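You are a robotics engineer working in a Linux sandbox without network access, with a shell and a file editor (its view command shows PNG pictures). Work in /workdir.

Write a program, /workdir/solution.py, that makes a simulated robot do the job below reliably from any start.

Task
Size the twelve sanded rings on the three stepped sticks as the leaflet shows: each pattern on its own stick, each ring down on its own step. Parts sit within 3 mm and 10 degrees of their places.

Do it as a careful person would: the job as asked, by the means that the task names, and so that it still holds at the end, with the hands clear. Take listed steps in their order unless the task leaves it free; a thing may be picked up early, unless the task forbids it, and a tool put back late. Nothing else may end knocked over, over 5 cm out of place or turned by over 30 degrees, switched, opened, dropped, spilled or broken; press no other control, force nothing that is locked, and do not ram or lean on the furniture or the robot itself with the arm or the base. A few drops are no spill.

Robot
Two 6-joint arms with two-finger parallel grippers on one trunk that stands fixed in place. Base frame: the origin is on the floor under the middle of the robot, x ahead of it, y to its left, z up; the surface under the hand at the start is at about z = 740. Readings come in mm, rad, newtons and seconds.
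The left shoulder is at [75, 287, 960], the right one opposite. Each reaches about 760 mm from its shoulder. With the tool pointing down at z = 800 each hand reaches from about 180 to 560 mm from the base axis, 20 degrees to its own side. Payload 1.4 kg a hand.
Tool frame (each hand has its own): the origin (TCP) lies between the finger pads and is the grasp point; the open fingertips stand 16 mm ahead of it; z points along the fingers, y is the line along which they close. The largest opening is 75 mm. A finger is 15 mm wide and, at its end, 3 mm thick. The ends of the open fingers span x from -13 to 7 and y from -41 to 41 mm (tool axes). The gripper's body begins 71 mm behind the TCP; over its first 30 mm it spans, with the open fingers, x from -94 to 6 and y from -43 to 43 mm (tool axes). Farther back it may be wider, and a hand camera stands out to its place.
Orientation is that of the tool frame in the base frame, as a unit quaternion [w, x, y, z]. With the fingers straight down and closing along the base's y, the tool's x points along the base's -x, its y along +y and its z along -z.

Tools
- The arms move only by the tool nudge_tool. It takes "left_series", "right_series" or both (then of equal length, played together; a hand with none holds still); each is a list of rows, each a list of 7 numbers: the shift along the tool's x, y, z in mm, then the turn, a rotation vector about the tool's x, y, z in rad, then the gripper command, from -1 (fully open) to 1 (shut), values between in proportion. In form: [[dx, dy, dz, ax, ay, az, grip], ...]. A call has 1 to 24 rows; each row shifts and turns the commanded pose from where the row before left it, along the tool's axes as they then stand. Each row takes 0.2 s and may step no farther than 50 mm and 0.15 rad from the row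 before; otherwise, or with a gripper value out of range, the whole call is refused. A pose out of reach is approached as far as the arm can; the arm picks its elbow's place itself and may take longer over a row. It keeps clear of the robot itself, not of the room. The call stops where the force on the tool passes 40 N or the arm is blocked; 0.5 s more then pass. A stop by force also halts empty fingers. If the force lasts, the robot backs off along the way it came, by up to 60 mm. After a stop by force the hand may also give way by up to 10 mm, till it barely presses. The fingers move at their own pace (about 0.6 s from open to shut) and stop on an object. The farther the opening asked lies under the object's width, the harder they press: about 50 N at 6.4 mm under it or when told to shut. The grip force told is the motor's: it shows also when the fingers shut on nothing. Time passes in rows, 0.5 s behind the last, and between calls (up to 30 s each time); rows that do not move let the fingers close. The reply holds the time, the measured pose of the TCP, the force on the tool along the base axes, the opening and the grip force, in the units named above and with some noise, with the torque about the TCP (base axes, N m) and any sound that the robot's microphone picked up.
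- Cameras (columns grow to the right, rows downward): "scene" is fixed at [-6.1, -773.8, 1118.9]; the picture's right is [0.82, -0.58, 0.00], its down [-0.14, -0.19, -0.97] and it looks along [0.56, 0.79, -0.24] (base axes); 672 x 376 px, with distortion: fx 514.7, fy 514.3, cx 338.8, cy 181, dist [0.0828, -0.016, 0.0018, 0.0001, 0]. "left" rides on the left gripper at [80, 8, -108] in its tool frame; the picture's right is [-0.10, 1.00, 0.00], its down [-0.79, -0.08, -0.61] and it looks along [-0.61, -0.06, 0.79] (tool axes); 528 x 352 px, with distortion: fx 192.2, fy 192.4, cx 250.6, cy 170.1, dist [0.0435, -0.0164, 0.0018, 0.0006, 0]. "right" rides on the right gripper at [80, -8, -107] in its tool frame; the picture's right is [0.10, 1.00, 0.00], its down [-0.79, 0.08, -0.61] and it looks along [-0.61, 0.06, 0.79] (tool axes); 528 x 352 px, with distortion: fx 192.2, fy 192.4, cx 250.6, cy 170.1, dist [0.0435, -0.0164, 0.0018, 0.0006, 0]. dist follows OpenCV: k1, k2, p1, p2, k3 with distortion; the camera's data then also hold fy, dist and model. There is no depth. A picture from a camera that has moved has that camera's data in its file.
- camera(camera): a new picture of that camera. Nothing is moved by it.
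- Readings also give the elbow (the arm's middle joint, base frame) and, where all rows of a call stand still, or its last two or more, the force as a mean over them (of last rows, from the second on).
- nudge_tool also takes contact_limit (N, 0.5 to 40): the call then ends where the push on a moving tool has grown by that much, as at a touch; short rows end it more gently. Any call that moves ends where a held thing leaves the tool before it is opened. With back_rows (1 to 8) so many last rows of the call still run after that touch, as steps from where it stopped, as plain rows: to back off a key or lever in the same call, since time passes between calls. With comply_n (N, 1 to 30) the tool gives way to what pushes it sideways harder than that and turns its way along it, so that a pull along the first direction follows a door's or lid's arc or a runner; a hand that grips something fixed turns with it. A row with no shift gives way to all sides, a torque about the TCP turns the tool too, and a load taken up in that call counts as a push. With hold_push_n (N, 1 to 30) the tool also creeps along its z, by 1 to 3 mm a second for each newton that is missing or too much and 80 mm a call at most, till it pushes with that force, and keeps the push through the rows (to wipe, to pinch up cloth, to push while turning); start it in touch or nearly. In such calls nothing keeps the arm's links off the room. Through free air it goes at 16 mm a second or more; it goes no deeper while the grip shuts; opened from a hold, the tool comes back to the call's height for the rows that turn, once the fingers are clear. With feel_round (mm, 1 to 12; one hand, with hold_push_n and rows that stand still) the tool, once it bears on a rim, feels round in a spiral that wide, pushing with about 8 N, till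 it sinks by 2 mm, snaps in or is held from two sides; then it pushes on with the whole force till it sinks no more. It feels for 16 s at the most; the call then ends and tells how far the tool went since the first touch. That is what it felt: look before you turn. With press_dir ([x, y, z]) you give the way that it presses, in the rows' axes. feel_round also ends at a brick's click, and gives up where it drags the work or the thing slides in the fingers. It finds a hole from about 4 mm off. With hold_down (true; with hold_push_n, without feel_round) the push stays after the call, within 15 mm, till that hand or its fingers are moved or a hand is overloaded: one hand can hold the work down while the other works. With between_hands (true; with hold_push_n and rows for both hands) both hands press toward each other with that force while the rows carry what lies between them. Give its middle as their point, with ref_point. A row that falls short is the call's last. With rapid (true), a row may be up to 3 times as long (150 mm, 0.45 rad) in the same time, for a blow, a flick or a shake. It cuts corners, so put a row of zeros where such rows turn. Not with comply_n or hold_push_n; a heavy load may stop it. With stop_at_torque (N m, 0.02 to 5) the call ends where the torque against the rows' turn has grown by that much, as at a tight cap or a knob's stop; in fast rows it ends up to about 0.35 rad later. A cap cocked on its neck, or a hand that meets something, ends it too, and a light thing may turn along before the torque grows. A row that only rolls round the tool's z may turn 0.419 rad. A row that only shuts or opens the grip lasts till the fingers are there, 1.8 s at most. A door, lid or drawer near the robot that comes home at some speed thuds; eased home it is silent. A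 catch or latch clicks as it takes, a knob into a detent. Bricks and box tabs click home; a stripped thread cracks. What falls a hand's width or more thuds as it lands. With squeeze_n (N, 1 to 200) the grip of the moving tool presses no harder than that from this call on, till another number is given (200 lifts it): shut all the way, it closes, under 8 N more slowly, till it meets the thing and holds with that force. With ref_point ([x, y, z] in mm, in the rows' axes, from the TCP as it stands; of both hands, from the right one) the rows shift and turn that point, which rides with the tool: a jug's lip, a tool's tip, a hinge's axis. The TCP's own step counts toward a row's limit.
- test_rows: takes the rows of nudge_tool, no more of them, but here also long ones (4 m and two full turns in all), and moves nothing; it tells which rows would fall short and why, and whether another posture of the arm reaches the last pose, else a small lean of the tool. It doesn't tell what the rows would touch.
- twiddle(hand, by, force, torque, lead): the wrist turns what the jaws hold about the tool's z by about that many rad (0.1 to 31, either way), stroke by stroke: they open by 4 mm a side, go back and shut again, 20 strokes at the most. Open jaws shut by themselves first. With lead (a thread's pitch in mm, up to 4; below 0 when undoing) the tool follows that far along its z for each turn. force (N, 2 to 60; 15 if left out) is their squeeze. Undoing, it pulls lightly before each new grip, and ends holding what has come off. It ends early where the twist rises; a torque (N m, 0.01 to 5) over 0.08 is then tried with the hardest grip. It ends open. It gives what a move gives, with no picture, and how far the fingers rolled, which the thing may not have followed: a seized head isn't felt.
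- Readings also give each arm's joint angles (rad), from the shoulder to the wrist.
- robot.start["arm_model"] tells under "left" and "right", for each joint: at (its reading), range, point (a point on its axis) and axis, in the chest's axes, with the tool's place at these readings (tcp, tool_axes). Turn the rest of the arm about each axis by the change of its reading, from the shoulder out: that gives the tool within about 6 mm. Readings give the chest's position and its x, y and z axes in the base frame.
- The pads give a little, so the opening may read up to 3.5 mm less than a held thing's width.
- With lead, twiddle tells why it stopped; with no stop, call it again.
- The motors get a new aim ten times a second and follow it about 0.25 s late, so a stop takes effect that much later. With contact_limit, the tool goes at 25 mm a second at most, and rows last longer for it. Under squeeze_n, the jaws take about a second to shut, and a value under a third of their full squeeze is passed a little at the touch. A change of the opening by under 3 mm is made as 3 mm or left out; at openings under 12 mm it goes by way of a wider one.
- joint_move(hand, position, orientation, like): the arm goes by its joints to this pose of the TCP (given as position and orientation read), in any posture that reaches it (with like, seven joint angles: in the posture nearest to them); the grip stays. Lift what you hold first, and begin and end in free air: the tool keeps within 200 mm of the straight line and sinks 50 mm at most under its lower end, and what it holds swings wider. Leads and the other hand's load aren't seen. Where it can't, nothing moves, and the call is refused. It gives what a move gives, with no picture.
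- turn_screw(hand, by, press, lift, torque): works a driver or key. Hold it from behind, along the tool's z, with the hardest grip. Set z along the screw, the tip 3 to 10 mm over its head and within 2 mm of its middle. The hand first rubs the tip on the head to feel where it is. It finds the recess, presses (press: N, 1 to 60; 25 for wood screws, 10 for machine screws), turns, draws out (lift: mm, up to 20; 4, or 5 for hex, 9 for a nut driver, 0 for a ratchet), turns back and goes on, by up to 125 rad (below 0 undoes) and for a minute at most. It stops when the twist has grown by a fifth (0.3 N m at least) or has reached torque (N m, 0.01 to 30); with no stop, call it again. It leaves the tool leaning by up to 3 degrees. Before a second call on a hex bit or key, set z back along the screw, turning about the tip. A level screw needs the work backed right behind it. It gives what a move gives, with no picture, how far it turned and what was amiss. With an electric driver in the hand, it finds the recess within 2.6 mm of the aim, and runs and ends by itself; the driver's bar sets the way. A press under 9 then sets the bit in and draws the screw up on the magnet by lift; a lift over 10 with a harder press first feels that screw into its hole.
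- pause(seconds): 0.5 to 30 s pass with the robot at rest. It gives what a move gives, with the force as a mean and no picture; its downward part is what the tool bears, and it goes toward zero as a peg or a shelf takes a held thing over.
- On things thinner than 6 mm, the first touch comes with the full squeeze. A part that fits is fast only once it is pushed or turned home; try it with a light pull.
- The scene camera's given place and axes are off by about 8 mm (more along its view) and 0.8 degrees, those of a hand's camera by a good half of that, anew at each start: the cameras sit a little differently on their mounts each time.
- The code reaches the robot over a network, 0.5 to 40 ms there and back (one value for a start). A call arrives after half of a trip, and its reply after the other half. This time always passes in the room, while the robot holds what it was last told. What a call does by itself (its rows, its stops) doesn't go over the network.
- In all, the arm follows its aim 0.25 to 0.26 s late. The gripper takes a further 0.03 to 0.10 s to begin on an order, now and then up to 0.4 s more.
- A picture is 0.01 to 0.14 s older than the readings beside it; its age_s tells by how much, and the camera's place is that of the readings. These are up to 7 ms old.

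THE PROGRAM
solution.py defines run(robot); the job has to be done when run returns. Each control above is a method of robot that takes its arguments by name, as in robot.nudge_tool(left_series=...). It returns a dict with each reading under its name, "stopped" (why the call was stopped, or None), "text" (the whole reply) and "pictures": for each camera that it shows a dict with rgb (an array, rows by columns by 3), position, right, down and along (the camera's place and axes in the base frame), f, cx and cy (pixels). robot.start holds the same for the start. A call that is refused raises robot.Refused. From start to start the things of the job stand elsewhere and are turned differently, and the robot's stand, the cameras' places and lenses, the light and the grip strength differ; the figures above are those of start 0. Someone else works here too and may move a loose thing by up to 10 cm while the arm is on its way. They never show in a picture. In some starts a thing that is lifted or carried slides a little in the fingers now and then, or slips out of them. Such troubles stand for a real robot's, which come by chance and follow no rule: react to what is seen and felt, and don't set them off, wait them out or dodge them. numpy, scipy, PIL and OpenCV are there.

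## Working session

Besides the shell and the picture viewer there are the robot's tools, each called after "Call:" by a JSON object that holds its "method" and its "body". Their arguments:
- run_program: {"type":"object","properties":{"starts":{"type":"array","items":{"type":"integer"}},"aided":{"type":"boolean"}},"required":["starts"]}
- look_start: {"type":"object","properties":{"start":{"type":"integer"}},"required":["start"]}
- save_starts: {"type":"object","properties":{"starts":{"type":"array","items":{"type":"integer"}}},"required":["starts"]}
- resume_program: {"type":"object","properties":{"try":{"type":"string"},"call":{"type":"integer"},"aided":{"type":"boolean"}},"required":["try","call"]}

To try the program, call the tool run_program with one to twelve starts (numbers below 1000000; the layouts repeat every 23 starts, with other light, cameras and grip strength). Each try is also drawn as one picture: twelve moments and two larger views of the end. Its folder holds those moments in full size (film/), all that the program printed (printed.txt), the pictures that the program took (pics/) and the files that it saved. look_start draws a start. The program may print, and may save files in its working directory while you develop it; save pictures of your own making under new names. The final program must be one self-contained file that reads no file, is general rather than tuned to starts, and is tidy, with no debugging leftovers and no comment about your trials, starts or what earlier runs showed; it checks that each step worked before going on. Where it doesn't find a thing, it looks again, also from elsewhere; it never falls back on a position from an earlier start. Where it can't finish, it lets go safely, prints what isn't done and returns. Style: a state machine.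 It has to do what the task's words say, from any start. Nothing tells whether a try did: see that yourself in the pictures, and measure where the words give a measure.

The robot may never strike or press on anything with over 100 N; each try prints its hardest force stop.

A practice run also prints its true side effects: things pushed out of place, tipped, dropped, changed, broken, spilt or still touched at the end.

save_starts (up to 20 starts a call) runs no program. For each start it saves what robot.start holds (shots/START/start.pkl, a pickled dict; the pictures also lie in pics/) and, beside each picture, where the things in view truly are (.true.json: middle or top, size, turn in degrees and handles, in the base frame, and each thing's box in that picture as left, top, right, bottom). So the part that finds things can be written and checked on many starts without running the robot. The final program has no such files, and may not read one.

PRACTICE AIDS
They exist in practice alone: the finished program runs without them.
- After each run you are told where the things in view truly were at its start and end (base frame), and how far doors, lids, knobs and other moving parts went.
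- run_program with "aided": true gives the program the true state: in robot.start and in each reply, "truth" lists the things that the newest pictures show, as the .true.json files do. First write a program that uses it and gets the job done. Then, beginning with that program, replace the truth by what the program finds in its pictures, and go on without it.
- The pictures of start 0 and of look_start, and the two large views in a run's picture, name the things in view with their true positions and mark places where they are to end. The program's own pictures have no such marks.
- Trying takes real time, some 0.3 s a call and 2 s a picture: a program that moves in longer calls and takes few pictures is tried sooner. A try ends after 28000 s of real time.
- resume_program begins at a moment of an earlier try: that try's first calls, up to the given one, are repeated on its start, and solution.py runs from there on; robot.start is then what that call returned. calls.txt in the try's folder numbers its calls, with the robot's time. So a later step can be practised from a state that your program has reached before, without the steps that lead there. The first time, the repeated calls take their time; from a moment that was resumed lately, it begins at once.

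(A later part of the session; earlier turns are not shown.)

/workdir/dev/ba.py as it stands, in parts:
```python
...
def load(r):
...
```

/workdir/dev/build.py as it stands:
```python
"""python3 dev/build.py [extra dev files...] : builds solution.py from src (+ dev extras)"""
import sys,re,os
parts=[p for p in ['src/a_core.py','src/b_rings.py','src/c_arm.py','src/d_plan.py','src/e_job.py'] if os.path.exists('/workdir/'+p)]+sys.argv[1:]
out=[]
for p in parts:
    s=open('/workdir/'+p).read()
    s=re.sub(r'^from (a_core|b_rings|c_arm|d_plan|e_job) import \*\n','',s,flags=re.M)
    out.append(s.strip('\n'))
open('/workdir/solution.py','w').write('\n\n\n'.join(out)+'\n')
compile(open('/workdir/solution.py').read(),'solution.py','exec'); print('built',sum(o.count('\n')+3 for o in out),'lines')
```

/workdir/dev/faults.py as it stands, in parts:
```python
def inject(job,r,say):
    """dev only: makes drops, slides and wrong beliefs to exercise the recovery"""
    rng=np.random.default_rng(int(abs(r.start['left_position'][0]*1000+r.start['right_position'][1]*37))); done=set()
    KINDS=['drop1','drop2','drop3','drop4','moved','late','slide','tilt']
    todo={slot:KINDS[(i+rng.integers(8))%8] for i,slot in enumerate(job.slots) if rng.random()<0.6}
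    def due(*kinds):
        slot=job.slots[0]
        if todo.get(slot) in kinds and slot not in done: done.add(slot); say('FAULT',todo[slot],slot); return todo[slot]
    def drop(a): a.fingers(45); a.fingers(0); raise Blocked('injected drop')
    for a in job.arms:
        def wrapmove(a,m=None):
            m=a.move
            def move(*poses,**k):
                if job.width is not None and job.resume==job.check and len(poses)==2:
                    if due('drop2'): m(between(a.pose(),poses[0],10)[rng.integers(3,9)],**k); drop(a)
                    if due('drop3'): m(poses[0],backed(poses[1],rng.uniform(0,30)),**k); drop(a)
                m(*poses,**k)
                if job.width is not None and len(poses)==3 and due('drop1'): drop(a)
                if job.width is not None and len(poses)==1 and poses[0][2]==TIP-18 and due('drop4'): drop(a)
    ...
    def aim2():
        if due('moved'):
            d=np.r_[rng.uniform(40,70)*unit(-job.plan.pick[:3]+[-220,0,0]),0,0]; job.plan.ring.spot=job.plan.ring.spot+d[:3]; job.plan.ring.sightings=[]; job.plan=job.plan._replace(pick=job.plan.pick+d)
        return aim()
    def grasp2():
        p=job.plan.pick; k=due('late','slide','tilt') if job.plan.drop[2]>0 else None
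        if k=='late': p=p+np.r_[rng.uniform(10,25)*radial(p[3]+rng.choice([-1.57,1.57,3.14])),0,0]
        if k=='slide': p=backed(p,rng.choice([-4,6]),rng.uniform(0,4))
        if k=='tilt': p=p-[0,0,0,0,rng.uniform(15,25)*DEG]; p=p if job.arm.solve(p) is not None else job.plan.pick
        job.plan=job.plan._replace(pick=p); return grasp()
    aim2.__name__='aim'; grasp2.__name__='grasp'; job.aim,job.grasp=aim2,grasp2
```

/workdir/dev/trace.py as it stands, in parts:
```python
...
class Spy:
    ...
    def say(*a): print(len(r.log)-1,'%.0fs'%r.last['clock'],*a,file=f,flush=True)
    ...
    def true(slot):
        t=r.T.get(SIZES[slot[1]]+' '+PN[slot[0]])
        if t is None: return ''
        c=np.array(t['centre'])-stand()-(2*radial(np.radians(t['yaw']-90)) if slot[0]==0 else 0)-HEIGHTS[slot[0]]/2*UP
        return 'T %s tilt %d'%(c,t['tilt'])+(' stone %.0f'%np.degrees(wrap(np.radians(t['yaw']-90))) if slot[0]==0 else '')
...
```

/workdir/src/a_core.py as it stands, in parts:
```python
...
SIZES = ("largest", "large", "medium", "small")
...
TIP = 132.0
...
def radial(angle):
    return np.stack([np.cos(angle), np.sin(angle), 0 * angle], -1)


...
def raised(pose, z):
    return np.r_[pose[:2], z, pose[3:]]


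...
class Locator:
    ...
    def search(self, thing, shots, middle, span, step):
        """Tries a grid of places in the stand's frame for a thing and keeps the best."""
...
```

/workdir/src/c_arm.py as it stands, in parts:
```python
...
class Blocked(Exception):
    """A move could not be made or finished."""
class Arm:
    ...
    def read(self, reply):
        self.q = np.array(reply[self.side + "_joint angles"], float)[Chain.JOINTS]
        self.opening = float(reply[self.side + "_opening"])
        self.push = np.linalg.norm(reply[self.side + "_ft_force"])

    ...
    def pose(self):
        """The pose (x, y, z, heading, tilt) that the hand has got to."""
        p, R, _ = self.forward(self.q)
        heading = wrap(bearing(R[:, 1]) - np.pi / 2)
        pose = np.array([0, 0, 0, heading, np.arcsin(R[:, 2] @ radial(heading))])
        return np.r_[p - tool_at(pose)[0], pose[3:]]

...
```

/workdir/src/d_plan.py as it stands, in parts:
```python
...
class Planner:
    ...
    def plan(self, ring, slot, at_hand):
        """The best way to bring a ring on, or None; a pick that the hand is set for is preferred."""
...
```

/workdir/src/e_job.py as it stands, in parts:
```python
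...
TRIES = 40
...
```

Call:
{"method": "run_program", "body": {"starts": [1009,1010,1011,1012,1013,1014,1015,1016,1017,1018,1019,1020]}}

```text
start 1009: the program ran to its end; ended at 781 s after 479 calls; force stops 0; side effects: none; picture: runs/016_start1009/film.png
truly, at the start (base frame, mm): largest plain band middle [494.0, -51.0, 745.0], turned -121.0 degrees; large plain band middle [340.0, 42.0, 745.0], turned -104.0 degrees; medium plain band middle [496.0, 4.0, 745.0], turned 43.0 degrees; small plain band middle [334.0, -87.0, 745.0], turned 175.0 degrees; largest beaded band middle [497.0, 215.0, 746.0], turned 91.0 degrees; large beaded band middle [383.0, -77.0, 746.0], turned -157.0 degrees; medium beaded band middle [481.0, -128.0, 747.0], turned -48.0 degrees; small beaded band middle [516.0, -406.0, 746.0], turned 62.0 degrees; largest turquoise ring middle [550.0, -169.0, 746.0], turned 143.0 degrees; large turquoise ring middle [456.0, 69.0, 746.0], turned -102.0 degrees; medium turquoise ring middle [344.0, -212.0, 745.0], turned -59.0 degrees; small turquoise ring middle [604.0, 114.0, 745.0], turned -25.0 degrees; emery drum middle [462.0, -495.0, 774.0], turned -90.0 degrees; brass thumb nut middle [557.0, -410.0, 748.0], turned 90.0 degrees
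truly, at the end (base frame, mm): largest plain band middle [625.0, 25.0, 779.0], turned -112.0 degrees; large plain band middle [625.0, 25.0, 795.0], turned -93.0 degrees; medium plain band middle [625.0, 25.0, 812.0], turned 44.0 degrees; small plain band middle [625.0, 25.0, 829.0], turned -156.0 degrees; largest beaded band middle [625.0, -60.0, 780.0], turned 67.0 degrees; large beaded band middle [625.0, -60.0, 797.0], turned -169.0 degrees; medium beaded band middle [625.0, -60.0, 814.0], turned -46.0 degrees; small beaded band middle [625.0, -60.0, 831.0], turned 97.0 degrees; largest turquoise ring middle [623.0, -145.0, 779.0], turned -93.0 degrees; large turquoise ring middle [623.0, -145.0, 796.0], turned -92.0 degrees; medium turquoise ring middle [623.0, -145.0, 813.0], turned -88.0 degrees; small turquoise ring middle [623.0, -144.0, 830.0], turned -95.0 degrees; emery drum middle [462.0, -495.0, 774.0], turned -90.0 degrees; steel flange middle [462.0, -555.0, 765.0], turned -90.0 degrees; brass thumb nut middle [557.0, -410.0, 748.0], turned 90.0 degrees; brass thumb nut middle [557.0, -468.0, 748.0], turned 90.0 degrees
t 781 calls 480 cpu 30 {'aim': 14, 'set_down': 2, 'seat': 12, 'face_stone': 4}

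start 1010: the program ran to its end; ended at 843 s after 506 calls; force stops 0; side effects: none; picture: runs/016_start1010/film.png
truly, at the start (base frame, mm): largest plain band middle [367.0, 274.0, 745.0], turned -152.0 degrees; large plain band middle [341.0, 68.0, 745.0], turned 54.0 degrees; medium plain band middle [701.0, -88.0, 745.0], turned -127.0 degrees; small plain band middle [508.0, 402.0, 745.0], turned 63.0 degrees; largest beaded band middle [442.0, 183.0, 747.0], turned -9.0 degrees; large beaded band middle [347.0, -3.0, 746.0], turned -139.0 degrees; medium beaded band middle [450.0, 368.0, 746.0], turned -73.0 degrees; small beaded band middle [530.0, 85.0, 747.0], turned -121.0 degrees; largest turquoise ring middle [647.0, -155.0, 745.0], turned 93.0 degrees; large turquoise ring middle [321.0, 213.0, 745.0], turned 73.0 degrees; medium turquoise ring middle [598.0, 274.0, 745.0], turned 61.0 degrees; small turquoise ring middle [508.0, 272.0, 746.0], turned -139.0 degrees; emery drum middle [462.0, -345.0, 774.0], turned -90.0 degrees; steel flange middle [462.0, -405.0, 765.0], turned -90.0 degrees; brass thumb nut middle [557.0, -318.0, 748.0], turned 90.0 degrees; hard felt wheel middle [462.0, -470.0, 772.0], turned -90.0 degrees
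truly, at the end (base frame, mm): largest plain band middle [625.0, 175.0, 779.0], turned -159.0 degrees; large plain band middle [625.0, 175.0, 795.0], turned 80.0 degrees; medium plain band middle [625.0, 175.0, 812.0], turned -80.0 degrees; small plain band middle [625.0, 175.0, 829.0], turned 37.0 degrees; largest beaded band middle [625.0, 90.0, 780.0], turned -15.0 degrees; large beaded band middle [625.0, 90.0, 797.0], turned -109.0 degrees; medium beaded band middle [625.0, 90.0, 814.0], turned -105.0 degrees; small beaded band middle [625.0, 90.0, 831.0], turned -115.0 degrees; largest turquoise ring middle [623.0, 5.0, 779.0], turned -90.0 degrees; large turquoise ring middle [623.0, 5.0, 796.0], turned -91.0 degrees; medium turquoise ring middle [623.0, 5.0, 813.0], turned -92.0 degrees; small turquoise ring middle [623.0, 5.0, 830.0], turned -91.0 degrees; emery drum middle [462.0, -345.0, 774.0], turned -90.0 degrees; steel flange middle [462.0, -405.0, 765.0], turned -90.0 degrees; hard felt wheel middle [462.0, -470.0, 772.0], turned -90.0 degrees; black capacitor middle [557.0, -380.0, 756.0], turned -84.0 degrees
t 843 calls 507 cpu 45 {'aim': 19, 'set_down': 4, 'seat': 12, 'face_stone': 4}

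start 1011: the program ran to its end; ended at 870 s after 556 calls; force stops 0; side effects: none; picture: runs/016_start1011/film.png
truly, at the start (base frame, mm): largest plain band middle [376.0, -163.0, 745.0], turned -17.0 degrees; large plain band middle [638.0, -226.0, 745.0], turned 45.0 degrees; medium plain band middle [520.0, 112.0, 745.0], turned -92.0 degrees; small plain band middle [516.0, -84.0, 745.0], turned -84.0 degrees; largest beaded band middle [380.0, 81.0, 746.0], turned -19.0 degrees; large beaded band middle [542.0, 209.0, 747.0], turned -35.0 degrees; medium beaded band middle [583.0, 163.0, 747.0], turned -4.0 degrees; small beaded band middle [567.0, -268.0, 746.0], turned 92.0 degrees; largest turquoise ring middle [522.0, 54.0, 746.0], turned -60.0 degrees; large turquoise ring middle [419.0, -75.0, 745.0], turned -89.0 degrees; medium turquoise ring middle [372.0, 32.0, 745.0], turned -157.0 degrees; small turquoise ring middle [431.0, 99.0, 745.0], turned 62.0 degrees; emery drum middle [512.0, -395.0, 774.0], turned -90.0 degrees; brass thumb nut middle [607.0, -310.0, 748.0], turned 90.0 degrees; steel flange middle [512.0, -455.0, 765.0], turned -90.0 degrees
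truly, at the end (base frame, mm): largest plain band middle [675.0, 125.0, 779.0], turned 23.0 degrees; large plain band middle [675.0, 125.0, 795.0], turned 97.0 degrees; medium plain band middle [675.0, 125.0, 812.0], turned -83.0 degrees; small plain band middle [675.0, 125.0, 829.0], turned -58.0 degrees; largest beaded band middle [675.0, 40.0, 780.0], turned -2.0 degrees; large beaded band middle [675.0, 40.0, 797.0], turned -48.0 degrees; medium beaded band middle [675.0, 40.0, 814.0], turned -12.0 degrees; small beaded band middle [675.0, 40.0, 831.0], turned 147.0 degrees; largest turquoise ring middle [673.0, -45.0, 779.0], turned -90.0 degrees; large turquoise ring middle [673.0, -45.0, 796.0], turned -90.0 degrees; medium turquoise ring middle [673.0, -45.0, 813.0], turned -91.0 degrees; small turquoise ring middle [673.0, -45.0, 830.0], turned -90.0 degrees; emery drum middle [512.0, -395.0, 774.0], turned -90.0 degrees; steel flange middle [512.0, -455.0, 765.0], turned -90.0 degrees; hard felt wheel middle [512.0, -520.0, 772.0], turned -90.0 degrees; brass thumb nut middle [607.0, -368.0, 748.0], turned 90.0 degrees
t 870 calls 557 cpu 27 {'aim': 15, 'seat': 12, 'face_stone': 4, 'set_down': 3}

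start 1012: the program ran to its end; ended at 753 s after 469 calls; force stops 0; side effects: none; picture: runs/016_start1012/film.png
truly, at the start (base frame, mm): largest plain band middle [517.0, 121.0, 745.0], turned 99.0 degrees; large plain band middle [479.0, -122.0, 745.0], turned 105.0 degrees; medium plain band middle [482.0, 33.0, 745.0], turned -5.0 degrees; small plain band middle [521.0, 199.0, 745.0], turned -5.0 degrees; largest beaded band middle [365.0, -143.0, 746.0], turned 76.0 degrees; large beaded band middle [511.0, -321.0, 746.0], turned -103.0 degrees; medium beaded band middle [343.0, -96.0, 746.0], turned 87.0 degrees; small beaded band middle [496.0, -259.0, 746.0], turned 173.0 degrees; largest turquoise ring middle [623.0, -203.0, 745.0], turned 110.0 degrees; large turquoise ring middle [553.0, -63.0, 746.0], turned -72.0 degrees; medium turquoise ring middle [352.0, 63.0, 745.0], turned -132.0 degrees; small turquoise ring middle [322.0, -52.0, 745.0], turned 62.0 degrees; emery drum middle [462.0, -445.0, 774.0], turned -90.0 degrees; steel flange middle [462.0, -505.0, 765.0], turned -90.0 degrees; hard felt wheel middle [462.0, -570.0, 772.0], turned -90.0 degrees; black capacitor middle [557.0, -480.0, 756.0], turned -84.0 degrees
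truly, at the end (base frame, mm): largest plain band middle [625.0, 75.0, 779.0], turned 96.0 degrees; large plain band middle [625.0, 75.0, 795.0], turned 129.0 degrees; medium plain band middle [625.0, 75.0, 812.0], turned 6.0 degrees; small plain band middle [625.0, 75.0, 829.0], turned -15.0 degrees; largest beaded band middle [625.0, -10.0, 780.0], turned 73.0 degrees; large beaded band middle [625.0, -10.0, 797.0], turned -74.0 degrees; medium beaded band middle [625.0, -10.0, 814.0], turned 78.0 degrees; small beaded band middle [625.0, -10.0, 831.0], turned -165.0 degrees; largest turquoise ring middle [623.0, -95.0, 779.0], turned -89.0 degrees; large turquoise ring middle [623.0, -95.0, 796.0], turned -86.0 degrees; medium turquoise ring middle [623.0, -95.0, 813.0], turned -95.0 degrees; small turquoise ring middle [623.0, -95.0, 830.0], turned -86.0 degrees; emery drum middle [462.0, -445.0, 774.0], turned -90.0 degrees; steel flange middle [462.0, -505.0, 765.0], turned -90.0 degrees; hard felt wheel middle [462.0, -570.0, 772.0], turned -90.0 degrees; brass thumb nut middle [557.0, -360.0, 748.0], turned 90.0 degrees
t 754 calls 470 cpu 25 {'aim': 13, 'set_down': 1, 'seat': 12, 'face_stone': 4}

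start 1013: the program ran to its end; ended at 702 s after 449 calls; force stops 0; side effects: none; picture: runs/016_start1013/film.png
truly, at the start (base frame, mm): largest plain band middle [381.0, 115.0, 745.0], turned 54.0 degrees; large plain band middle [538.0, -24.0, 745.0], turned -92.0 degrees; medium plain band middle [635.0, 271.0, 745.0], turned 118.0 degrees; small plain band middle [505.0, 140.0, 745.0], turned 141.0 degrees; largest beaded band middle [559.0, -182.0, 746.0], turned -6.0 degrees; large beaded band middle [565.0, 146.0, 747.0], turned -86.0 degrees; medium beaded band middle [521.0, 302.0, 747.0], turned 113.0 degrees; small beaded band middle [527.0, 240.0, 747.0], turned 22.0 degrees; largest turquoise ring middle [505.0, 42.0, 746.0], turned -180.0 degrees; large turquoise ring middle [425.0, 21.0, 745.0], turned -104.0 degrees; medium turquoise ring middle [428.0, 156.0, 745.0], turned -13.0 degrees; small turquoise ring middle [638.0, 339.0, 745.0], turned -66.0 degrees; emery drum middle [512.0, -345.0, 774.0], turned -90.0 degrees; steel flange middle [512.0, -405.0, 765.0], turned -90.0 degrees; hard felt wheel middle [512.0, -470.0, 772.0], turned -90.0 degrees; brass thumb nut middle [607.0, -318.0, 748.0], turned 90.0 degrees
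truly, at the end (base frame, mm): largest plain band middle [675.0, 175.0, 779.0], turned 78.0 degrees; large plain band middle [675.0, 175.0, 795.0], turned -70.0 degrees; medium plain band middle [675.0, 175.0, 812.0], turned 109.0 degrees; small plain band middle [675.0, 175.0, 829.0], turned 149.0 degrees; largest beaded band middle [675.0, 90.0, 780.0], turned 48.0 degrees; large beaded band middle [675.0, 90.0, 797.0], turned -87.0 degrees; medium beaded band middle [675.0, 90.0, 814.0], turned 89.0 degrees; small beaded band middle [675.0, 90.0, 831.0], turned 12.0 degrees; largest turquoise ring middle [673.0, 5.0, 779.0], turned -89.0 degrees; large turquoise ring middle [673.0, 5.0, 796.0], turned -92.0 degrees; medium turquoise ring middle [673.0, 5.0, 813.0], turned -91.0 degrees; small turquoise ring middle [673.0, 5.0, 830.0], turned -89.0 degrees; emery drum middle [512.0, -345.0, 774.0], turned -90.0 degrees; steel flange middle [512.0, -405.0, 765.0], turned -90.0 degrees; hard felt wheel middle [512.0, -470.0, 772.0], turned -90.0 degrees; black capacitor middle [607.0, -380.0, 756.0], turned -84.0 degrees
t 702 calls 450 cpu 20 {'aim': 13, 'seat': 12, 'face_stone': 4, 'set_down': 1}

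start 1014: the program ran to its end; ended at 742 s after 437 calls; force stops 0; side effects: none; picture: runs/016_start1014/film.png
truly, at the start (base frame, mm): largest plain band middle [517.0, 306.0, 745.0], turned -34.0 degrees; large plain band middle [323.0, -145.0, 745.0], turned 59.0 degrees; medium plain band middle [627.0, -344.0, 745.0], turned -63.0 degrees; small plain band middle [406.0, 197.0, 745.0], turned 146.0 degrees; largest beaded band middle [314.0, -59.0, 746.0], turned 85.0 degrees; large beaded band middle [438.0, -344.0, 746.0], turned -98.0 degrees; medium beaded band middle [384.0, 131.0, 746.0], turned -23.0 degrees; small beaded band middle [552.0, -14.0, 747.0], turned -53.0 degrees; largest turquoise ring middle [345.0, -191.0, 745.0], turned -1.0 degrees; large turquoise ring middle [358.0, 33.0, 745.0], turned 121.0 degrees; medium turquoise ring middle [599.0, -244.0, 745.0], turned -75.0 degrees; small turquoise ring middle [568.0, 209.0, 745.0], turned 22.0 degrees; emery drum middle [462.0, -495.0, 774.0], turned -90.0 degrees; steel flange middle [462.0, -555.0, 765.0], turned -90.0 degrees; hard felt wheel middle [462.0, -620.0, 772.0], turned -90.0 degrees; brass thumb nut middle [557.0, -410.0, 748.0], turned 90.0 degrees
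truly, at the end (base frame, mm): largest plain band middle [625.0, 25.0, 779.0], turned -71.0 degrees; large plain band middle [625.0, 25.0, 795.0], turned 92.0 degrees; medium plain band middle [625.0, 25.0, 812.0], turned -29.0 degrees; small plain band middle [625.0, 25.0, 829.0], turned 137.0 degrees; largest beaded band middle [625.0, -60.0, 780.0], turned 64.0 degrees; large beaded band middle [625.0, -60.0, 797.0], turned -68.0 degrees; medium beaded band middle [625.0, -60.0, 814.0], turned -57.0 degrees; small beaded band middle [625.0, -60.0, 831.0], turned -44.0 degrees; largest turquoise ring middle [623.0, -145.0, 779.0], turned -89.0 degrees; large turquoise ring middle [623.0, -145.0, 796.0], turned -92.0 degrees; medium turquoise ring middle [623.0, -145.0, 813.0], turned -90.0 degrees; small turquoise ring middle [623.0, -145.0, 830.0], turned -93.0 degrees; emery drum middle [462.0, -495.0, 774.0], turned -90.0 degrees; steel flange middle [462.0, -555.0, 765.0], turned -90.0 degrees; brass thumb nut middle [557.0, -410.0, 748.0], turned 90.0 degrees; brass thumb nut middle [557.0, -468.0, 748.0], turned 90.0 degrees
t 742 calls 438 cpu 29 {'aim': 14, 'seat': 12, 'face_stone': 4, 'set_down': 2}

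start 1015: the program ran to its end; ended at 710 s after 449 calls; force stops 0; side effects: none; picture: runs/016_start1015/film.png
truly, at the start (base frame, mm): largest plain band middle [515.0, 89.0, 745.0], turned -92.0 degrees; large plain band middle [384.0, 40.0, 745.0], turned -141.0 degrees; medium plain band middle [604.0, -251.0, 745.0], turned -134.0 degrees; small plain band middle [397.0, -146.0, 745.0], turned 176.0 degrees; largest beaded band middle [413.0, 232.0, 746.0], turned -21.0 degrees; large beaded band middle [340.0, -133.0, 746.0], turned 109.0 degrees; medium beaded band middle [488.0, 158.0, 747.0], turned 173.0 degrees; small beaded band middle [519.0, -79.0, 747.0], turned 4.0 degrees; largest turquoise ring middle [482.0, -150.0, 746.0], turned -98.0 degrees; large turquoise ring middle [664.0, -199.0, 745.0], turned -65.0 degrees; medium turquoise ring middle [372.0, -223.0, 745.0], turned -158.0 degrees; small turquoise ring middle [375.0, -74.0, 745.0], turned -114.0 degrees; emery drum middle [462.0, -445.0, 774.0], turned -90.0 degrees; steel flange middle [462.0, -505.0, 765.0], turned -90.0 degrees; hard felt wheel middle [462.0, -570.0, 772.0], turned -90.0 degrees; black capacitor middle [557.0, -480.0, 756.0], turned -84.0 degrees
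truly, at the end (base frame, mm): largest plain band middle [625.0, 75.0, 779.0], turned -86.0 degrees; large plain band middle [625.0, 75.0, 795.0], turned -124.0 degrees; medium plain band middle [625.0, 75.0, 812.0], turned -106.0 degrees; small plain band middle [625.0, 75.0, 829.0], turned -153.0 degrees; largest beaded band middle [625.0, -10.0, 780.0], turned -38.0 degrees; large beaded band middle [625.0, -10.0, 797.0], turned 136.0 degrees; medium beaded band middle [625.0, -10.0, 814.0], turned 159.0 degrees; small beaded band middle [625.0, -10.0, 831.0], turned 15.0 degrees; largest turquoise ring middle [623.0, -95.0, 779.0], turned -91.0 degrees; large turquoise ring middle [623.0, -95.0, 796.0], turned -91.0 degrees; medium turquoise ring middle [623.0, -95.0, 813.0], turned -93.0 degrees; small turquoise ring middle [623.0, -95.0, 830.0], turned -91.0 degrees; emery drum middle [462.0, -445.0, 774.0], turned -90.0 degrees; steel flange middle [462.0, -505.0, 765.0], turned -90.0 degrees; hard felt wheel middle [462.0, -570.0, 772.0], turned -90.0 degrees; brass thumb nut middle [557.0, -360.0, 748.0], turned 90.0 degrees
t 710 calls 450 cpu 18 {'aim': 12, 'seat': 12, 'face_stone': 4}

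start 1016: the program ran to its end; ended at 838 s after 508 calls; force stops 0; side effects: none; picture: runs/016_start1016/film.png
truly, at the start (base frame, mm): largest plain band middle [475.0, 176.0, 745.0], turned 146.0 degrees; large plain band middle [680.0, -205.0, 745.0], turned -25.0 degrees; medium plain band middle [374.0, -37.0, 745.0], turned 119.0 degrees; small plain band middle [405.0, -186.0, 745.0], turned 32.0 degrees; largest beaded band middle [551.0, 363.0, 746.0], turned 27.0 degrees; large beaded band middle [507.0, -155.0, 747.0], turned 170.0 degrees; medium beaded band middle [290.0, 66.0, 746.0], turned -54.0 degrees; small beaded band middle [504.0, -1.0, 747.0], turned 93.0 degrees; largest turquoise ring middle [411.0, -300.0, 745.0], turned 94.0 degrees; large turquoise ring middle [485.0, 99.0, 746.0], turned 147.0 degrees; medium turquoise ring middle [516.0, -56.0, 746.0], turned 116.0 degrees; small turquoise ring middle [374.0, 88.0, 745.0], turned -47.0 degrees; emery drum middle [462.0, -445.0, 774.0], turned -90.0 degrees; steel flange middle [462.0, -505.0, 765.0], turned -90.0 degrees; hard felt wheel middle [462.0, -570.0, 772.0], turned -90.0 degrees; black capacitor middle [557.0, -480.0, 756.0], turned -84.0 degrees
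truly, at the end (base frame, mm): largest plain band middle [625.0, 75.0, 779.0], turned 140.0 degrees; large plain band middle [625.0, 75.0, 795.0], turned 2.0 degrees; medium plain band middle [625.0, 75.0, 812.0], turned 142.0 degrees; small plain band middle [625.0, 75.0, 829.0], turned 65.0 degrees; largest beaded band middle [625.0, -10.0, 780.0], turned -25.0 degrees; large beaded band middle [625.0, -10.0, 797.0], turned -178.0 degrees; medium beaded band middle [625.0, -10.0, 814.0], turned -87.0 degrees; small beaded band middle [625.0, -10.0, 831.0], turned 87.0 degrees; largest turquoise ring middle [623.0, -95.0, 779.0], turned -87.0 degrees; large turquoise ring middle [623.0, -95.0, 796.0], turned -93.0 degrees; medium turquoise ring middle [623.0, -95.0, 813.0], turned -89.0 degrees; small turquoise ring middle [623.0, -95.0, 830.0], turned -93.0 degrees; emery drum middle [462.0, -445.0, 774.0], turned -90.0 degrees; steel flange middle [462.0, -505.0, 765.0], turned -90.0 degrees; hard felt wheel middle [462.0, -570.0, 772.0], turned -90.0 degrees; brass thumb nut middle [557.0, -360.0, 748.0], turned 90.0 degrees
t 838 calls 509 cpu 36 {'aim': 15, 'set_down': 3, 'seat': 12, 'face_stone': 5}

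start 1017: the program ran to its end; ended at 800 s after 496 calls; force stops 0; side effects: none; picture: runs/016_start1017/film.png
truly, at the start (base frame, mm): largest plain band middle [453.0, 322.0, 745.0], turned -145.0 degrees; large plain band middle [354.0, -25.0, 745.0], turned -114.0 degrees; medium plain band middle [380.0, 40.0, 745.0], turned -117.0 degrees; small plain band middle [418.0, -6.0, 745.0], turned -100.0 degrees; largest beaded band middle [664.0, -255.0, 746.0], turned -124.0 degrees; large beaded band middle [463.0, -57.0, 747.0], turned -149.0 degrees; medium beaded band middle [516.0, -189.0, 747.0], turned 117.0 degrees; small beaded band middle [507.0, 0.0, 747.0], turned 151.0 degrees; largest turquoise ring middle [422.0, -276.0, 745.0], turned 164.0 degrees; large turquoise ring middle [330.0, -88.0, 745.0], turned -93.0 degrees; medium turquoise ring middle [599.0, 229.0, 745.0], turned -106.0 degrees; small turquoise ring middle [367.0, 100.0, 745.0], turned 111.0 degrees
truly, at the end (base frame, mm): largest plain band middle [625.0, 75.0, 779.0], turned -171.0 degrees; large plain band middle [625.0, 75.0, 795.0], turned -94.0 degrees; medium plain band middle [625.0, 75.0, 812.0], turned -100.0 degrees; small plain band middle [625.0, 75.0, 829.0], turned -83.0 degrees; largest beaded band middle [625.0, -10.0, 780.0], turned -103.0 degrees; large beaded band middle [625.0, -10.0, 797.0], turned -150.0 degrees; medium beaded band middle [625.0, -10.0, 814.0], turned 131.0 degrees; small beaded band middle [625.0, -10.0, 831.0], turned 142.0 degrees; largest turquoise ring middle [623.0, -95.0, 779.0], turned -91.0 degrees; large turquoise ring middle [623.0, -95.0, 796.0], turned -90.0 degrees; medium turquoise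 ring middle [623.0, -95.0, 813.0], turned -89.0 degrees; small turquoise ring middle [623.0, -95.0, 830.0], turned -92.0 degrees; emery drum middle [462.0, -445.0, 774.0], turned -90.0 degrees; steel flange middle [462.0, -505.0, 765.0], turned -90.0 degrees; hard felt wheel middle [462.0, -570.0, 772.0], turned -90.0 degrees; brass thumb nut middle [557.0, -360.0, 748.0], turned 90.0 degrees
t 800 calls 497 cpu 30 {'aim': 15, 'set_down': 2, 'seat': 14, 'face_stone': 4}

start 1018: the program ran to its end; ended at 829 s after 506 calls; force stops 0; side effects: none; picture: runs/016_start1018/film.png
truly, at the start (base frame, mm): largest plain band middle [371.0, 196.0, 745.0], turned 112.0 degrees; large plain band middle [351.0, -65.0, 745.0], turned -23.0 degrees; medium plain band middle [506.0, -333.0, 745.0], turned 37.0 degrees; small plain band middle [369.0, 77.0, 745.0], turned -129.0 degrees; largest beaded band middle [485.0, -123.0, 747.0], turned 118.0 degrees; large beaded band middle [489.0, 62.0, 747.0], turned -46.0 degrees; medium beaded band middle [371.0, -174.0, 746.0], turned -41.0 degrees; small beaded band middle [372.0, -10.0, 746.0], turned 152.0 degrees; largest turquoise ring middle [534.0, -275.0, 745.0], turned -129.0 degrees; large turquoise ring middle [388.0, 125.0, 745.0], turned 65.0 degrees; medium turquoise ring middle [420.0, -268.0, 745.0], turned 103.0 degrees; small turquoise ring middle [629.0, 193.0, 745.0], turned 161.0 degrees
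truly, at the end (base frame, mm): largest plain band middle [625.0, 75.0, 779.0], turned 106.0 degrees; large plain band middle [625.0, 75.0, 795.0], turned 2.0 degrees; medium plain band middle [625.0, 75.0, 812.0], turned 75.0 degrees; small plain band middle [625.0, 75.0, 829.0], turned -115.0 degrees; largest beaded band middle [625.0, -10.0, 780.0], turned 120.0 degrees; large beaded band middle [625.0, -10.0, 797.0], turned -59.0 degrees; medium beaded band middle [625.0, -10.0, 814.0], turned -37.0 degrees; small beaded band middle [625.0, -10.0, 831.0], turned 137.0 degrees; largest turquoise ring middle [623.0, -95.0, 779.0], turned -91.0 degrees; large turquoise ring middle [623.0, -95.0, 796.0], turned -91.0 degrees; medium turquoise ring middle [623.0, -95.0, 813.0], turned -91.0 degrees; small turquoise ring middle [623.0, -95.0, 830.0], turned -90.0 degrees; emery drum middle [462.0, -445.0, 774.0], turned -90.0 degrees; steel flange middle [462.0, -505.0, 765.0], turned -90.0 degrees; hard felt wheel middle [462.0, -570.0, 772.0], turned -90.0 degrees; brass thumb nut middle [557.0, -360.0, 748.0], turned 90.0 degrees
t 829 calls 507 cpu 31 {'aim': 16, 'seat': 12, 'face_stone': 4, 'set_down': 2}

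start 1019: the program ran to its end; ended at 816 s after 508 calls; force stops 0; side effects: none; picture: runs/016_start1019/film.png
truly, at the start (base frame, mm): largest plain band middle [431.0, 331.0, 745.0], turned -132.0 degrees; large plain band middle [341.0, 59.0, 745.0], turned 157.0 degrees; medium plain band middle [513.0, -123.0, 745.0], turned 72.0 degrees; small plain band middle [343.0, 211.0, 745.0], turned 63.0 degrees; largest beaded band middle [326.0, -24.0, 746.0], turned 87.0 degrees; large beaded band middle [489.0, -266.0, 746.0], turned 117.0 degrees; medium beaded band middle [341.0, 141.0, 746.0], turned -37.0 degrees; small beaded band middle [542.0, 370.0, 746.0], turned 37.0 degrees; largest turquoise ring middle [465.0, 27.0, 746.0], turned -73.0 degrees; large turquoise ring middle [601.0, 266.0, 745.0], turned -49.0 degrees; medium turquoise ring middle [589.0, -199.0, 745.0], turned 142.0 degrees; small turquoise ring middle [463.0, 252.0, 746.0], turned -173.0 degrees; emery drum middle [462.0, -395.0, 774.0], turned -90.0 degrees; brass thumb nut middle [557.0, -310.0, 748.0], turned 90.0 degrees; steel flange middle [462.0, -455.0, 765.0], turned -90.0 degrees; brass thumb nut middle [557.0, -368.0, 748.0], turned 90.0 degrees
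truly, at the end (base frame, mm): largest plain band middle [625.0, 125.0, 779.0], turned -153.0 degrees; large plain band middle [625.0, 125.0, 795.0], turned -178.0 degrees; medium plain band middle [625.0, 125.0, 812.0], turned 97.0 degrees; small plain band middle [625.0, 125.0, 829.0], turned 65.0 degrees; largest beaded band middle [625.0, 40.0, 780.0], turned 110.0 degrees; large beaded band middle [625.0, 40.0, 797.0], turned 144.0 degrees; medium beaded band middle [625.0, 40.0, 814.0], turned -28.0 degrees; small beaded band middle [625.0, 40.0, 831.0], turned 3.0 degrees; largest turquoise ring middle [623.0, -45.0, 779.0], turned -92.0 degrees; large turquoise ring middle [623.0, -45.0, 796.0], turned -88.0 degrees; medium turquoise ring middle [623.0, -45.0, 813.0], turned -90.0 degrees; small turquoise ring middle [623.0, -45.0, 830.0], turned -91.0 degrees; emery drum middle [462.0, -395.0, 774.0], turned -90.0 degrees; steel flange middle [462.0, -455.0, 765.0], turned -90.0 degrees; hard felt wheel middle [462.0, -520.0, 772.0], turned -90.0 degrees; brass thumb nut middle [557.0, -368.0, 748.0], turned 90.0 degrees
t 816 calls 509 cpu 27 {'aim': 14, 'seat': 12, 'face_stone': 4, 'set_down': 2}

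start 1020: the program ran to its end; ended at 819 s after 485 calls; force stops 0; side effects: none; picture: runs/016_start1020/film.png
truly, at the start (base frame, mm): largest plain band middle [456.0, -132.0, 745.0], turned -33.0 degrees; large plain band middle [336.0, -164.0, 745.0], turned -99.0 degrees; medium plain band middle [351.0, -38.0, 745.0], turned 82.0 degrees; small plain band middle [370.0, 92.0, 745.0], turned 59.0 degrees; largest beaded band middle [519.0, -48.0, 747.0], turned -3.0 degrees; large beaded band middle [501.0, -300.0, 746.0], turned -165.0 degrees; medium beaded band middle [438.0, -25.0, 747.0], turned 109.0 degrees; small beaded band middle [355.0, 13.0, 746.0], turned 74.0 degrees; largest turquoise ring middle [656.0, -181.0, 745.0], turned 79.0 degrees; large turquoise ring middle [584.0, 140.0, 745.0], turned 134.0 degrees; medium turquoise ring middle [473.0, 68.0, 746.0], turned -61.0 degrees; small turquoise ring middle [574.0, 241.0, 745.0], turned 121.0 degrees
truly, at the end (base frame, mm): largest plain band middle [625.0, 75.0, 779.0], turned 7.0 degrees; large plain band middle [625.0, 75.0, 795.0], turned -66.0 degrees; medium plain band middle [625.0, 75.0, 812.0], turned 106.0 degrees; small plain band middle [625.0, 75.0, 829.0], turned 69.0 degrees; largest beaded band middle [625.0, -10.0, 780.0], turned -5.0 degrees; large beaded band middle [625.0, -10.0, 797.0], turned -137.0 degrees; medium beaded band middle [625.0, -10.0, 814.0], turned 98.0 degrees; small beaded band middle [625.0, -10.0, 831.0], turned 55.0 degrees; largest turquoise ring middle [623.0, -95.0, 779.0], turned -91.0 degrees; large turquoise ring middle [623.0, -95.0, 796.0], turned -94.0 degrees; medium turquoise ring middle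 [623.0, -95.0, 813.0], turned -93.0 degrees; small turquoise ring middle [623.0, -95.0, 830.0], turned -91.0 degrees; emery drum middle [462.0, -445.0, 774.0], turned -90.0 degrees; steel flange middle [462.0, -505.0, 765.0], turned -90.0 degrees; hard felt wheel middle [462.0, -570.0, 772.0], turned -90.0 degrees; brass thumb nut middle [557.0, -360.0, 748.0], turned 90.0 degrees
t 819 calls 486 cpu 35 {'aim': 16, 'set_down': 3, 'seat': 13, 'face_stone': 5}
```

```bash
cd /workdir; for s in 1017 1020; do echo == $s; grep -B7 -A9 "check -> seat" runs/016_start$s/log.txt | cut -c1-140; done; echo; grep -c . runs/016_start1010/log.txt; grep "choose ->" runs/016_start1010/log.txt | cut -c1-150 | head -42
```

```text
== 1017
237 379s choose -> aim (2, 1) left pick [-271.4  -14.5    0. ] [-47.3  45. ] drop [ 0. 85. 51.] [-21.4  45. ] op 38 st None margin 12.8 
240 388s aim -> choose at [-270.4  -10.    66.2] [-47.   44.8] op 37.0 F 2 
240 388s choose -> grasp (2, 1) left pick [-271.5  -14.4    0. ] [-47.3  45. ] drop [ 0. 85. 51.] [-21.4  45. ] op 38 st None margin 13.1 
245 396s grasp -> thread at [-272.7  -12.6   25. ] [-47.4  44.7] op 23.0 F 2 
255 411s thread -> seat at [ 0.2 86.9 68.3] [-21.4  44.2] op 23.0 F 2 
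257 414s seat -> check at [-0.9 86.2 59.7] [-21.4  45. ] op 37.9 F 1 
260 419s    gauge z 68 w 22.8 off [ 1.1 -0.   1.6]
261 420s check -> seat at [ 0.8 85.1 69.9] [-21.3  45. ] op 22.8 F 2 
263 423s seat -> check at [ 1.  83.8 68.3] [-21.6  45.5] op 37.8 F 1 
265 427s    gauge z 68 w 22.8 off [-0.   0.1 -0.6]
266 428s check -> seat at [ 0.  85.3 68. ] [-21.3  44.9] op 22.8 F 2 
268 431s seat -> check at [ 0.6 85.4 66.7] [-21.3  45.2] op 37.8 F 0 
271 436s    gauge z 68 w 17.9 off [ 0.3 -0.7  0.8]
275 443s    gauge z 54 w 22.8 off [ 1.8 -0.   1.5]
277 446s check -> tick_off at [-31.8  98.3  70. ] [-21.3  44.9] op 37.8 F 3 
277 446s tick_off -> choose at [-31.8  98.3  70. ] [-21.3  44.9] op 37.8 F 3 
277 446s choose -> aim (0, 2) left pick [-24.7 238.7   0. ] [-46.2  50. ] drop [  0. -85.  68.] [-29.6  55. ] op 36 st 163 margin 12.3 
279 448s aim -> choose at [-23.7 237.7  79.2] [-46.1  50.1] op 34.9 F 4 
279 448s choose -> grasp (0, 2) left pick [-24.6 239.2   0. ] [-46.3  50. ] drop [  0. -85.  68.] [-29.6  55. ] op 36 st 163 margin 12.6 
284 457s grasp -> thread at [-26.  239.4  23.7] [-46.4  49.7] op 21.3 F 2 
== 1020
237 399s choose -> aim (2, 1) left pick [-288.5 -153.4   -0. ] [-59.4  45. ] drop [ 0. 85. 51.] [-21.9  45. ] op 38 st None margin 10.7 
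240 409s aim -> choose at [-286.1 -149.    71.4] [-58.4  44.8] op 37.9 F 3 
240 409s choose -> grasp (2, 1) left pick [-288.7 -153.9   -0. ] [-59.4  45. ] drop [ 0. 85. 51.] [-21.9  45. ] op 38 st None margin 12.1 
249 422s grasp -> thread at [-288.1 -153.2   27.2] [-59.3  45.1] op 22.9 F 2 
254 432s thread -> seat at [-0.6 85.6 71.5] [-21.8  44.7] op 22.9 F 1 
256 436s seat -> check at [-3.  85.7 57.4] [-21.9  44.7] op 37.9 F 1 
259 440s    gauge z 68 w 22.8 off [-0.8  1.  -0.8]
260 442s check -> seat at [-0.1 85.  70.2] [-21.9  45. ] op 22.8 F 2 
262 445s seat -> check at [ 0.9 85.1 68.3] [-22.   45.6] op 37.8 F 1 
264 449s    gauge z 68 w 17.8 off [-0.  -0.7 -1.1]
267 454s    gauge z 54 w 22.8 off [0.2 0.  1.8]
269 458s check -> tick_off at [-33.2  98.   69.9] [-21.9  45. ] op 37.8 F 2 
269 458s tick_off -> choose at [-33.2  98.   69.9] [-21.9  45. ] op 37.8 F 2 
269 458s choose -> aim (0, 2) right pick [-150.3   78.8    0. ] [51.6 45. ] drop [  0. -85.  68.] [19.7 45. ] op 36 st -148 margin 15.7 
272 467s aim -> choose at [-147.5   76.4   66.3] [50.7 45.1] op 34.9 F 2 
272 467s choose -> grasp (0, 2) right pick [-150.8   78.5   -0. ] [50.5 45. ] drop [  0. -85.  68.] [19.7 45. ] op 36 st -149 margin 15.6 
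278 476s grasp -> thread at [-151.1   79.1   25.6] [50.4 45. ] op 20.8 F 2 

163
59 98s choose -> aim (0, 0) right pick [  20.1 -245.8    0. ] [-1.1 30. ] drop [-206.2  -89.9    0. ] [144.9  30. ] op 40 st None margin -0.8 
62 108s choose -> grasp (0, 0) right pick [  20.5 -245.7    0. ] [-1.1 30. ] drop [-206.2  -90.     0. ] [144.9  30. ] op 40 st None margin 1.1 
77 133s choose -> aim (0, 0) left pick [-207.2  -89.4   -0. ] [-39.7  30. ] drop [-205.9  -90.     0. ] [-24.7  30. ] op 40 st None margin 0.8 
81 147s choose -> aim (0, 0) left pick [-206.3  -89.4    0. ] [-60.5  45. ] drop [  0. -85.  34.] [-27.4  45. ] op 40 st 147 margin 23.0 
83 149s choose -> grasp (0, 0) left pick [-206.3  -89.1    0. ] [-61.6  45. ] drop [  0. -85.  34.] [-27.4  45. ] op 40 st 146 margin 23.0 
106 187s choose -> aim (1, 0) left pick [-182.4   92.7    0. ] [-16.9  40. ] drop [ 0.  0. 34.] [-20.3  40. ] op 40 st None margin 2.5 
108 191s choose -> grasp (1, 0) left pick [-182.3   93.2    0. ] [-16.8  40. ] drop [ 0.  0. 34.] [-20.3  40. ] op 40 st None margin 15.3 
137 235s choose -> aim (2, 0) left pick [-258.4  184.2   -0. ] [-4.7 40. ] drop [ 0. 85. 34.] [-12.4  40. ] op 40 st None margin 7.7 
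139 239s choose -> grasp (2, 0) left pick [-258.5  184.1   -0. ] [-4.7 40. ] drop [ 0. 85. 34.] [-12.4  40. ] op 40 st None margin 11.3 
166 281s choose -> aim (0, 1) left pick [-305.1  124.2    0. ] [-18.1  30. ] drop [-205.5  -90.     0. ] [-144.7   30. ] op 38 st None margin -1.0 
168 286s choose -> grasp (0, 1) left pick [-305.2  123.9    0. ] [-18.2  30. ] drop [-205.4  -90.     0. ] [-144.7   30. ] op 38 st None margin 1.0 
183 311s choose -> aim (0, 1) right pick [-203.7  -90.6   -0. ] [39.7 30. ] drop [-205.2  -90.     0. ] [39.9 30. ] op 38 st None margin 1.9 
187 324s choose -> aim (0, 1) right pick [-202.8  -90.6    0. ] [63.4 45. ] drop [  0. -85.  51.] [28.4 45. ] op 38 st -145 margin 23.0 
189 327s choose -> grasp (0, 1) right pick [-203.   -91.3   -0. ] [63.8 45. ] drop [  0. -85.  51.] [28.4 45. ] op 38 st -145 margin 23.0 
224 376s choose -> aim (1, 1) left pick [-277.4  -93.7    0. ] [-46.4  40. ] drop [ 0.  0. 51.] [-20.3  40. ] op 38 st None margin 15.4 
227 386s choose -> grasp (1, 1) left pick [-277.6  -92.    -0. ] [-46.3  40. ] drop [ 0.  0. 51.] [-20.3  40. ] op 38 st None margin 15.5 
250 423s choose -> aim (2, 1) left pick [-284.3  -21.5    0. ] [-39.4  40. ] drop [ 0. 85. 51.] [-12.4  40. ] op 38 st None margin 15.6 
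252 427s choose -> grasp (2, 1) left pick [-284.2  -21.7    0. ] [-39.4  40. ] drop [ 0. 85. 51.] [-12.4  40. ] op 38 st None margin 15.5 
279 469s choose -> aim (0, 2) left pick [-29.5 185.3   0. ] [27.4 30. ] drop [-205.2  -90.3    0. ] [-144.7   30. ] op 36 st None margin -0.4 
281 474s choose -> grasp (0, 2) left pick [-29.3 185.3   0. ] [27.4 30. ] drop [-205.2  -90.3    0. ] [-144.7   30. ] op 36 st None margin 0.1 
295 499s choose -> aim (0, 2) right pick [-209.6  -91.5    0. ] [40.1 30. ] drop [-205.2  -90.3    0. ] [39.9 30. ] op 36 st None margin -0.2 
299 512s choose -> aim (0, 2) right pick [-209.   -91.5    0. ] [34.5 45. ] drop [  0. -85.  68.] [28.4 45. ] op 36 st -174 margin 23.0 
301 514s choose -> grasp (0, 2) right pick [-208.8  -91.4   -0. ] [34.6 45. ] drop [  0. -85.  68.] [28.4 45. ] op 36 st -174 margin 23.0 
328 554s choose -> aim (1, 2) left pick [-175.6  278.    -0. ] [10. 40.] drop [ 0.  0. 68.] [-20.3  40. ] op 36 st None margin 2.2 
331 562s choose -> grasp (1, 2) left pick [-176.3  278.3   -0. ] [10. 40.] drop [ 0.  0. 68.] [-20.3  40. ] op 36 st None margin 12.9 
361 610s choose -> aim (2, 2) right pick [  75.4 -178.4    0. ] [18.4 50. ] drop [-205.1  -90.2    0. ] [39.9 50. ] op 36 st None margin 2.2 
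364 621s choose -> grasp (2, 2) right pick [  75.5 -178.3    0. ] [18.4 50. ] drop [-205.1  -90.2    0. ] [39.9 50. ] op 36 st None margin 2.4 
376 643s choose -> aim (2, 2) left pick [-203.6  -88.2    0. ] [-39.4  40. ] drop [ 0. 85. 68.] [-12.4  40. ] op 36 st None margin 2.6 
379 652s choose -> grasp (2, 2) left pick [-203.5  -88.     0. ] [-39.4  40. ] drop [ 0. 85. 68.] [-12.4  40. ] op 36 st None margin 10.5 
401 688s choose -> aim (0, 3) left pick [-115.6  180.4    0. ] [-73.7  45. ] drop [  0. -85.  85.] [-27.4  45. ] op 34 st 134 margin 17.1 
403 691s choose -> grasp (0, 3) left pick [-115.7  179.8    0. ] [-76.1  45. ] drop [  0. -85.  85.] [-27.4  45. ] op 34 st 131 margin 16.5 
445 750s choose -> aim (1, 3) left pick [-95.1  -4.9   0. ] [-24.4  40. ] drop [ 0.  0. 85.] [-20.3  40. ] op 34 st None margin 13.4 
447 752s choose -> grasp (1, 3) left pick [-95.   -5.1  -0. ] [-24.5  40. ] drop [ 0.  0. 85.] [-20.3  40. ] op 34 st None margin 13.3 
476 794s choose -> aim (2, 3) left pick [-118.7  311.9   -0. ] [12.9 40. ] drop [ 0. 85. 85.] [-12.4  40. ] op 34 st None margin 9.7 
478 798s choose -> grasp (2, 3) left pick [-117.9  312.1   -0. ] [12.9 40. ] drop [ 0. 85. 85.] [-12.4  40. ] op 34 st None margin 13.7 
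505 839s choose -> finish at [-33.7  92.3 106.6] [-12.5  39.8] op 34.0 F 3 
```

```bash
cd /workdir; ls shots | tr '\n' ' '; ls shots/0 shots/0/pics; cat > dev/d1.py <<'E'
import sys,glob,json,pickle,re,numpy as np,os
PN=('turquoise ring','beaded band','plain band'); SIZES=("largest", "large", "medium", "small")
lay={}
for d in glob.glob('/workdir/shots/*'):
    k=int(os.path.basename(d))%23
    for f in glob.glob(d+'/**/*.true.json',recursive=True):
        J=json.load(open(f)); J=J if isinstance(J,list) else J.get('things',J)
        for t in J: lay.setdefault(k,{})[t['name']]=np.array(t['centre'])
for run in sorted(glob.glob('/workdir/runs/'+sys.argv[1]+'*')):
    s=int(run.split('start')[1]); T=lay.get(s%23,{}); txt=open(run+'/log.txt').read()
    st=np.array(re.search(r'find_stand -> survey \[([^\]]*)\]',txt).group(1).split(),float)
    st=np.array([min((625,675),key=lambda x:abs(x-st[0])),min((-60,-10,40,90),key=lambda x:abs(x-st[1]))])
    first={}
    for m in re.finditer(r'choose -> grasp \((\d), (\d)\) \w+ pick \[([^\]]*)\]',txt):
        first.setdefault((int(m[1]),int(m[2])),np.array(m[3].split(),float)[:2]+st)
    e={k:np.linalg.norm(v-T[SIZES[k[1]]+' '+PN[k[0]]][:2]) for k,v in first.items() if SIZES[k[1]]+' '+PN[k[0]] in T}
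    print(s,len(e),'max %.1f'%max(e.values(),default=0),{k:round(v) for k,v in e.items() if v>6})
E
python3 dev/d1.py 01[56]
```

```text
0 1 10 11 12 13 14 15 16 17 18 19 2 20 21 22 3 4 5 6 7 8 9 shots/0:
pics
start.pkl

shots/0/pics:
000_left.json
000_left.png
000_left.true.json
000_right.json
000_right.png
000_right.true.json
000_scene.json
000_scene.png
000_scene.true.json
1001 12 max 2.4 {}
1002 12 max 2.9 {}
1003 12 max 2.0 {}
1004 12 max 2.3 {}
1005 12 max 2.6 {}
1006 12 max 2.1 {}
1007 12 max 2.2 {}
1008 12 max 2.4 {}
1009 12 max 2.3 {}
1010 12 max 2.6 {}
1011 12 max 2.1 {}
1012 12 max 2.7 {}
1013 12 max 2.2 {}
1014 12 max 4.2 {}
1015 12 max 2.1 {}
1016 12 max 2.1 {}
1017 12 max 2.4 {}
1018 12 max 2.2 {}
1019 12 max 2.3 {}
1020 12 max 2.6 {}
```

```bash
cd /workdir; python3 - <<'E'
p='dev/faults.py'; s=open(p).read()
s=s.replace("KINDS=['drop1','drop2','drop3','drop4','moved','late','slide','tilt']","KINDS=['drop1','drop2','drop3','drop4','moved','late','slide','tilt','adrift1','adrift2','press','missstick','adrift3']")
s=s.replace("KINDS[(i+rng.integers(8))%8] for i,slot in enumerate(job.slots) if rng.random()<0.6}","k for slot,k in zip(job.slots,rng.permutation(KINDS)) if rng.random()<0.8}")
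s=s.replace("""                m(*poses,**k)
""","""                    if due('missstick'):
                        off=np.r_[rng.uniform(7,13)*radial(rng.uniform(-3.14,3.14)),0,0]; job.plan=job.plan._replace(drop=job.plan.drop+off); m(*poses,**k); p=poses[1]+off
                        try: m(p,raised(p,TIP-18),stride=8,rest=2)
                        finally: job.plan=job.plan._replace(drop=job.plan.drop-off)
                        say('   missstick',a.pose()[:3],a.push,a.opening); return
                m(*poses,**k)
                if job.width is not None and len(poses)==3 and due('adrift2'): a.aim=a.q; a.adrift=True; raise Blocked('injected adrift')
                if job.width is not None and len(poses)==1 and poses[0][2]==TIP-18 and due('adrift3'): a.aim=a.q; a.adrift=True; raise Blocked('injected adrift')
                if job.width is None and job.resume==job.choose and len(poses)==3 and job.slots and due('adrift1'): a.aim=a.q; a.adrift=True; raise Blocked('injected adrift')
""")
s=s.replace("""        if k=='late':""","""        if job.plan.drop[2]>0 and due('press'): job.arm.move(p+[0,0,8,0,0],p-[0,0,70,0,0],stride=5)
        if k=='late':""")
s=s.replace("    aim2.__name__","""    tick=job.tick_off
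    def tick2():
        n=tick()
        if len(job.slots)==1 and rng.random()<0.4: say('FAULT abandon'); job.stops=TRIES-1; raise Blocked('injected abandon')
        return n
    tick2.__name__='tick_off'; job.tick_off=tick2
    aim2.__name__""")
open(p,'w').write(s)
E
cat dev/r1.py; python3 dev/build.py dev/faults.py dev/trace.py
```

```text
"""short fault digest: python3 dev/r1.py runprefix"""
import sys,glob,re
for d in sorted(glob.glob(f'/workdir/runs/{sys.argv[1]}*')):
    out=[]; cur=None
    for l in open(d+'/log.txt'):
        w=l.split()
        if len(w)<3: continue
        if w[2]=='FAULT': cur=[w[0],w[3]]; out.append(cur)
        elif cur is not None:
            if w[2] in('tick_off','give_up'): cur.append('OK' if w[2]=='tick_off' else 'GAVE UP'); cur=None
            elif w[2]=='!!': cur.append('!!')
            elif w[2] in 'search aim grasp set_down let_go thread seat check face_stone recover'.split(): cur.append(w[2][:3]+('*' if 'RAISED' in l else ''))
    print(d.split('/')[-1])
    for c in out: print('  ',' '.join(c)[:150])
built 1416 lines
```

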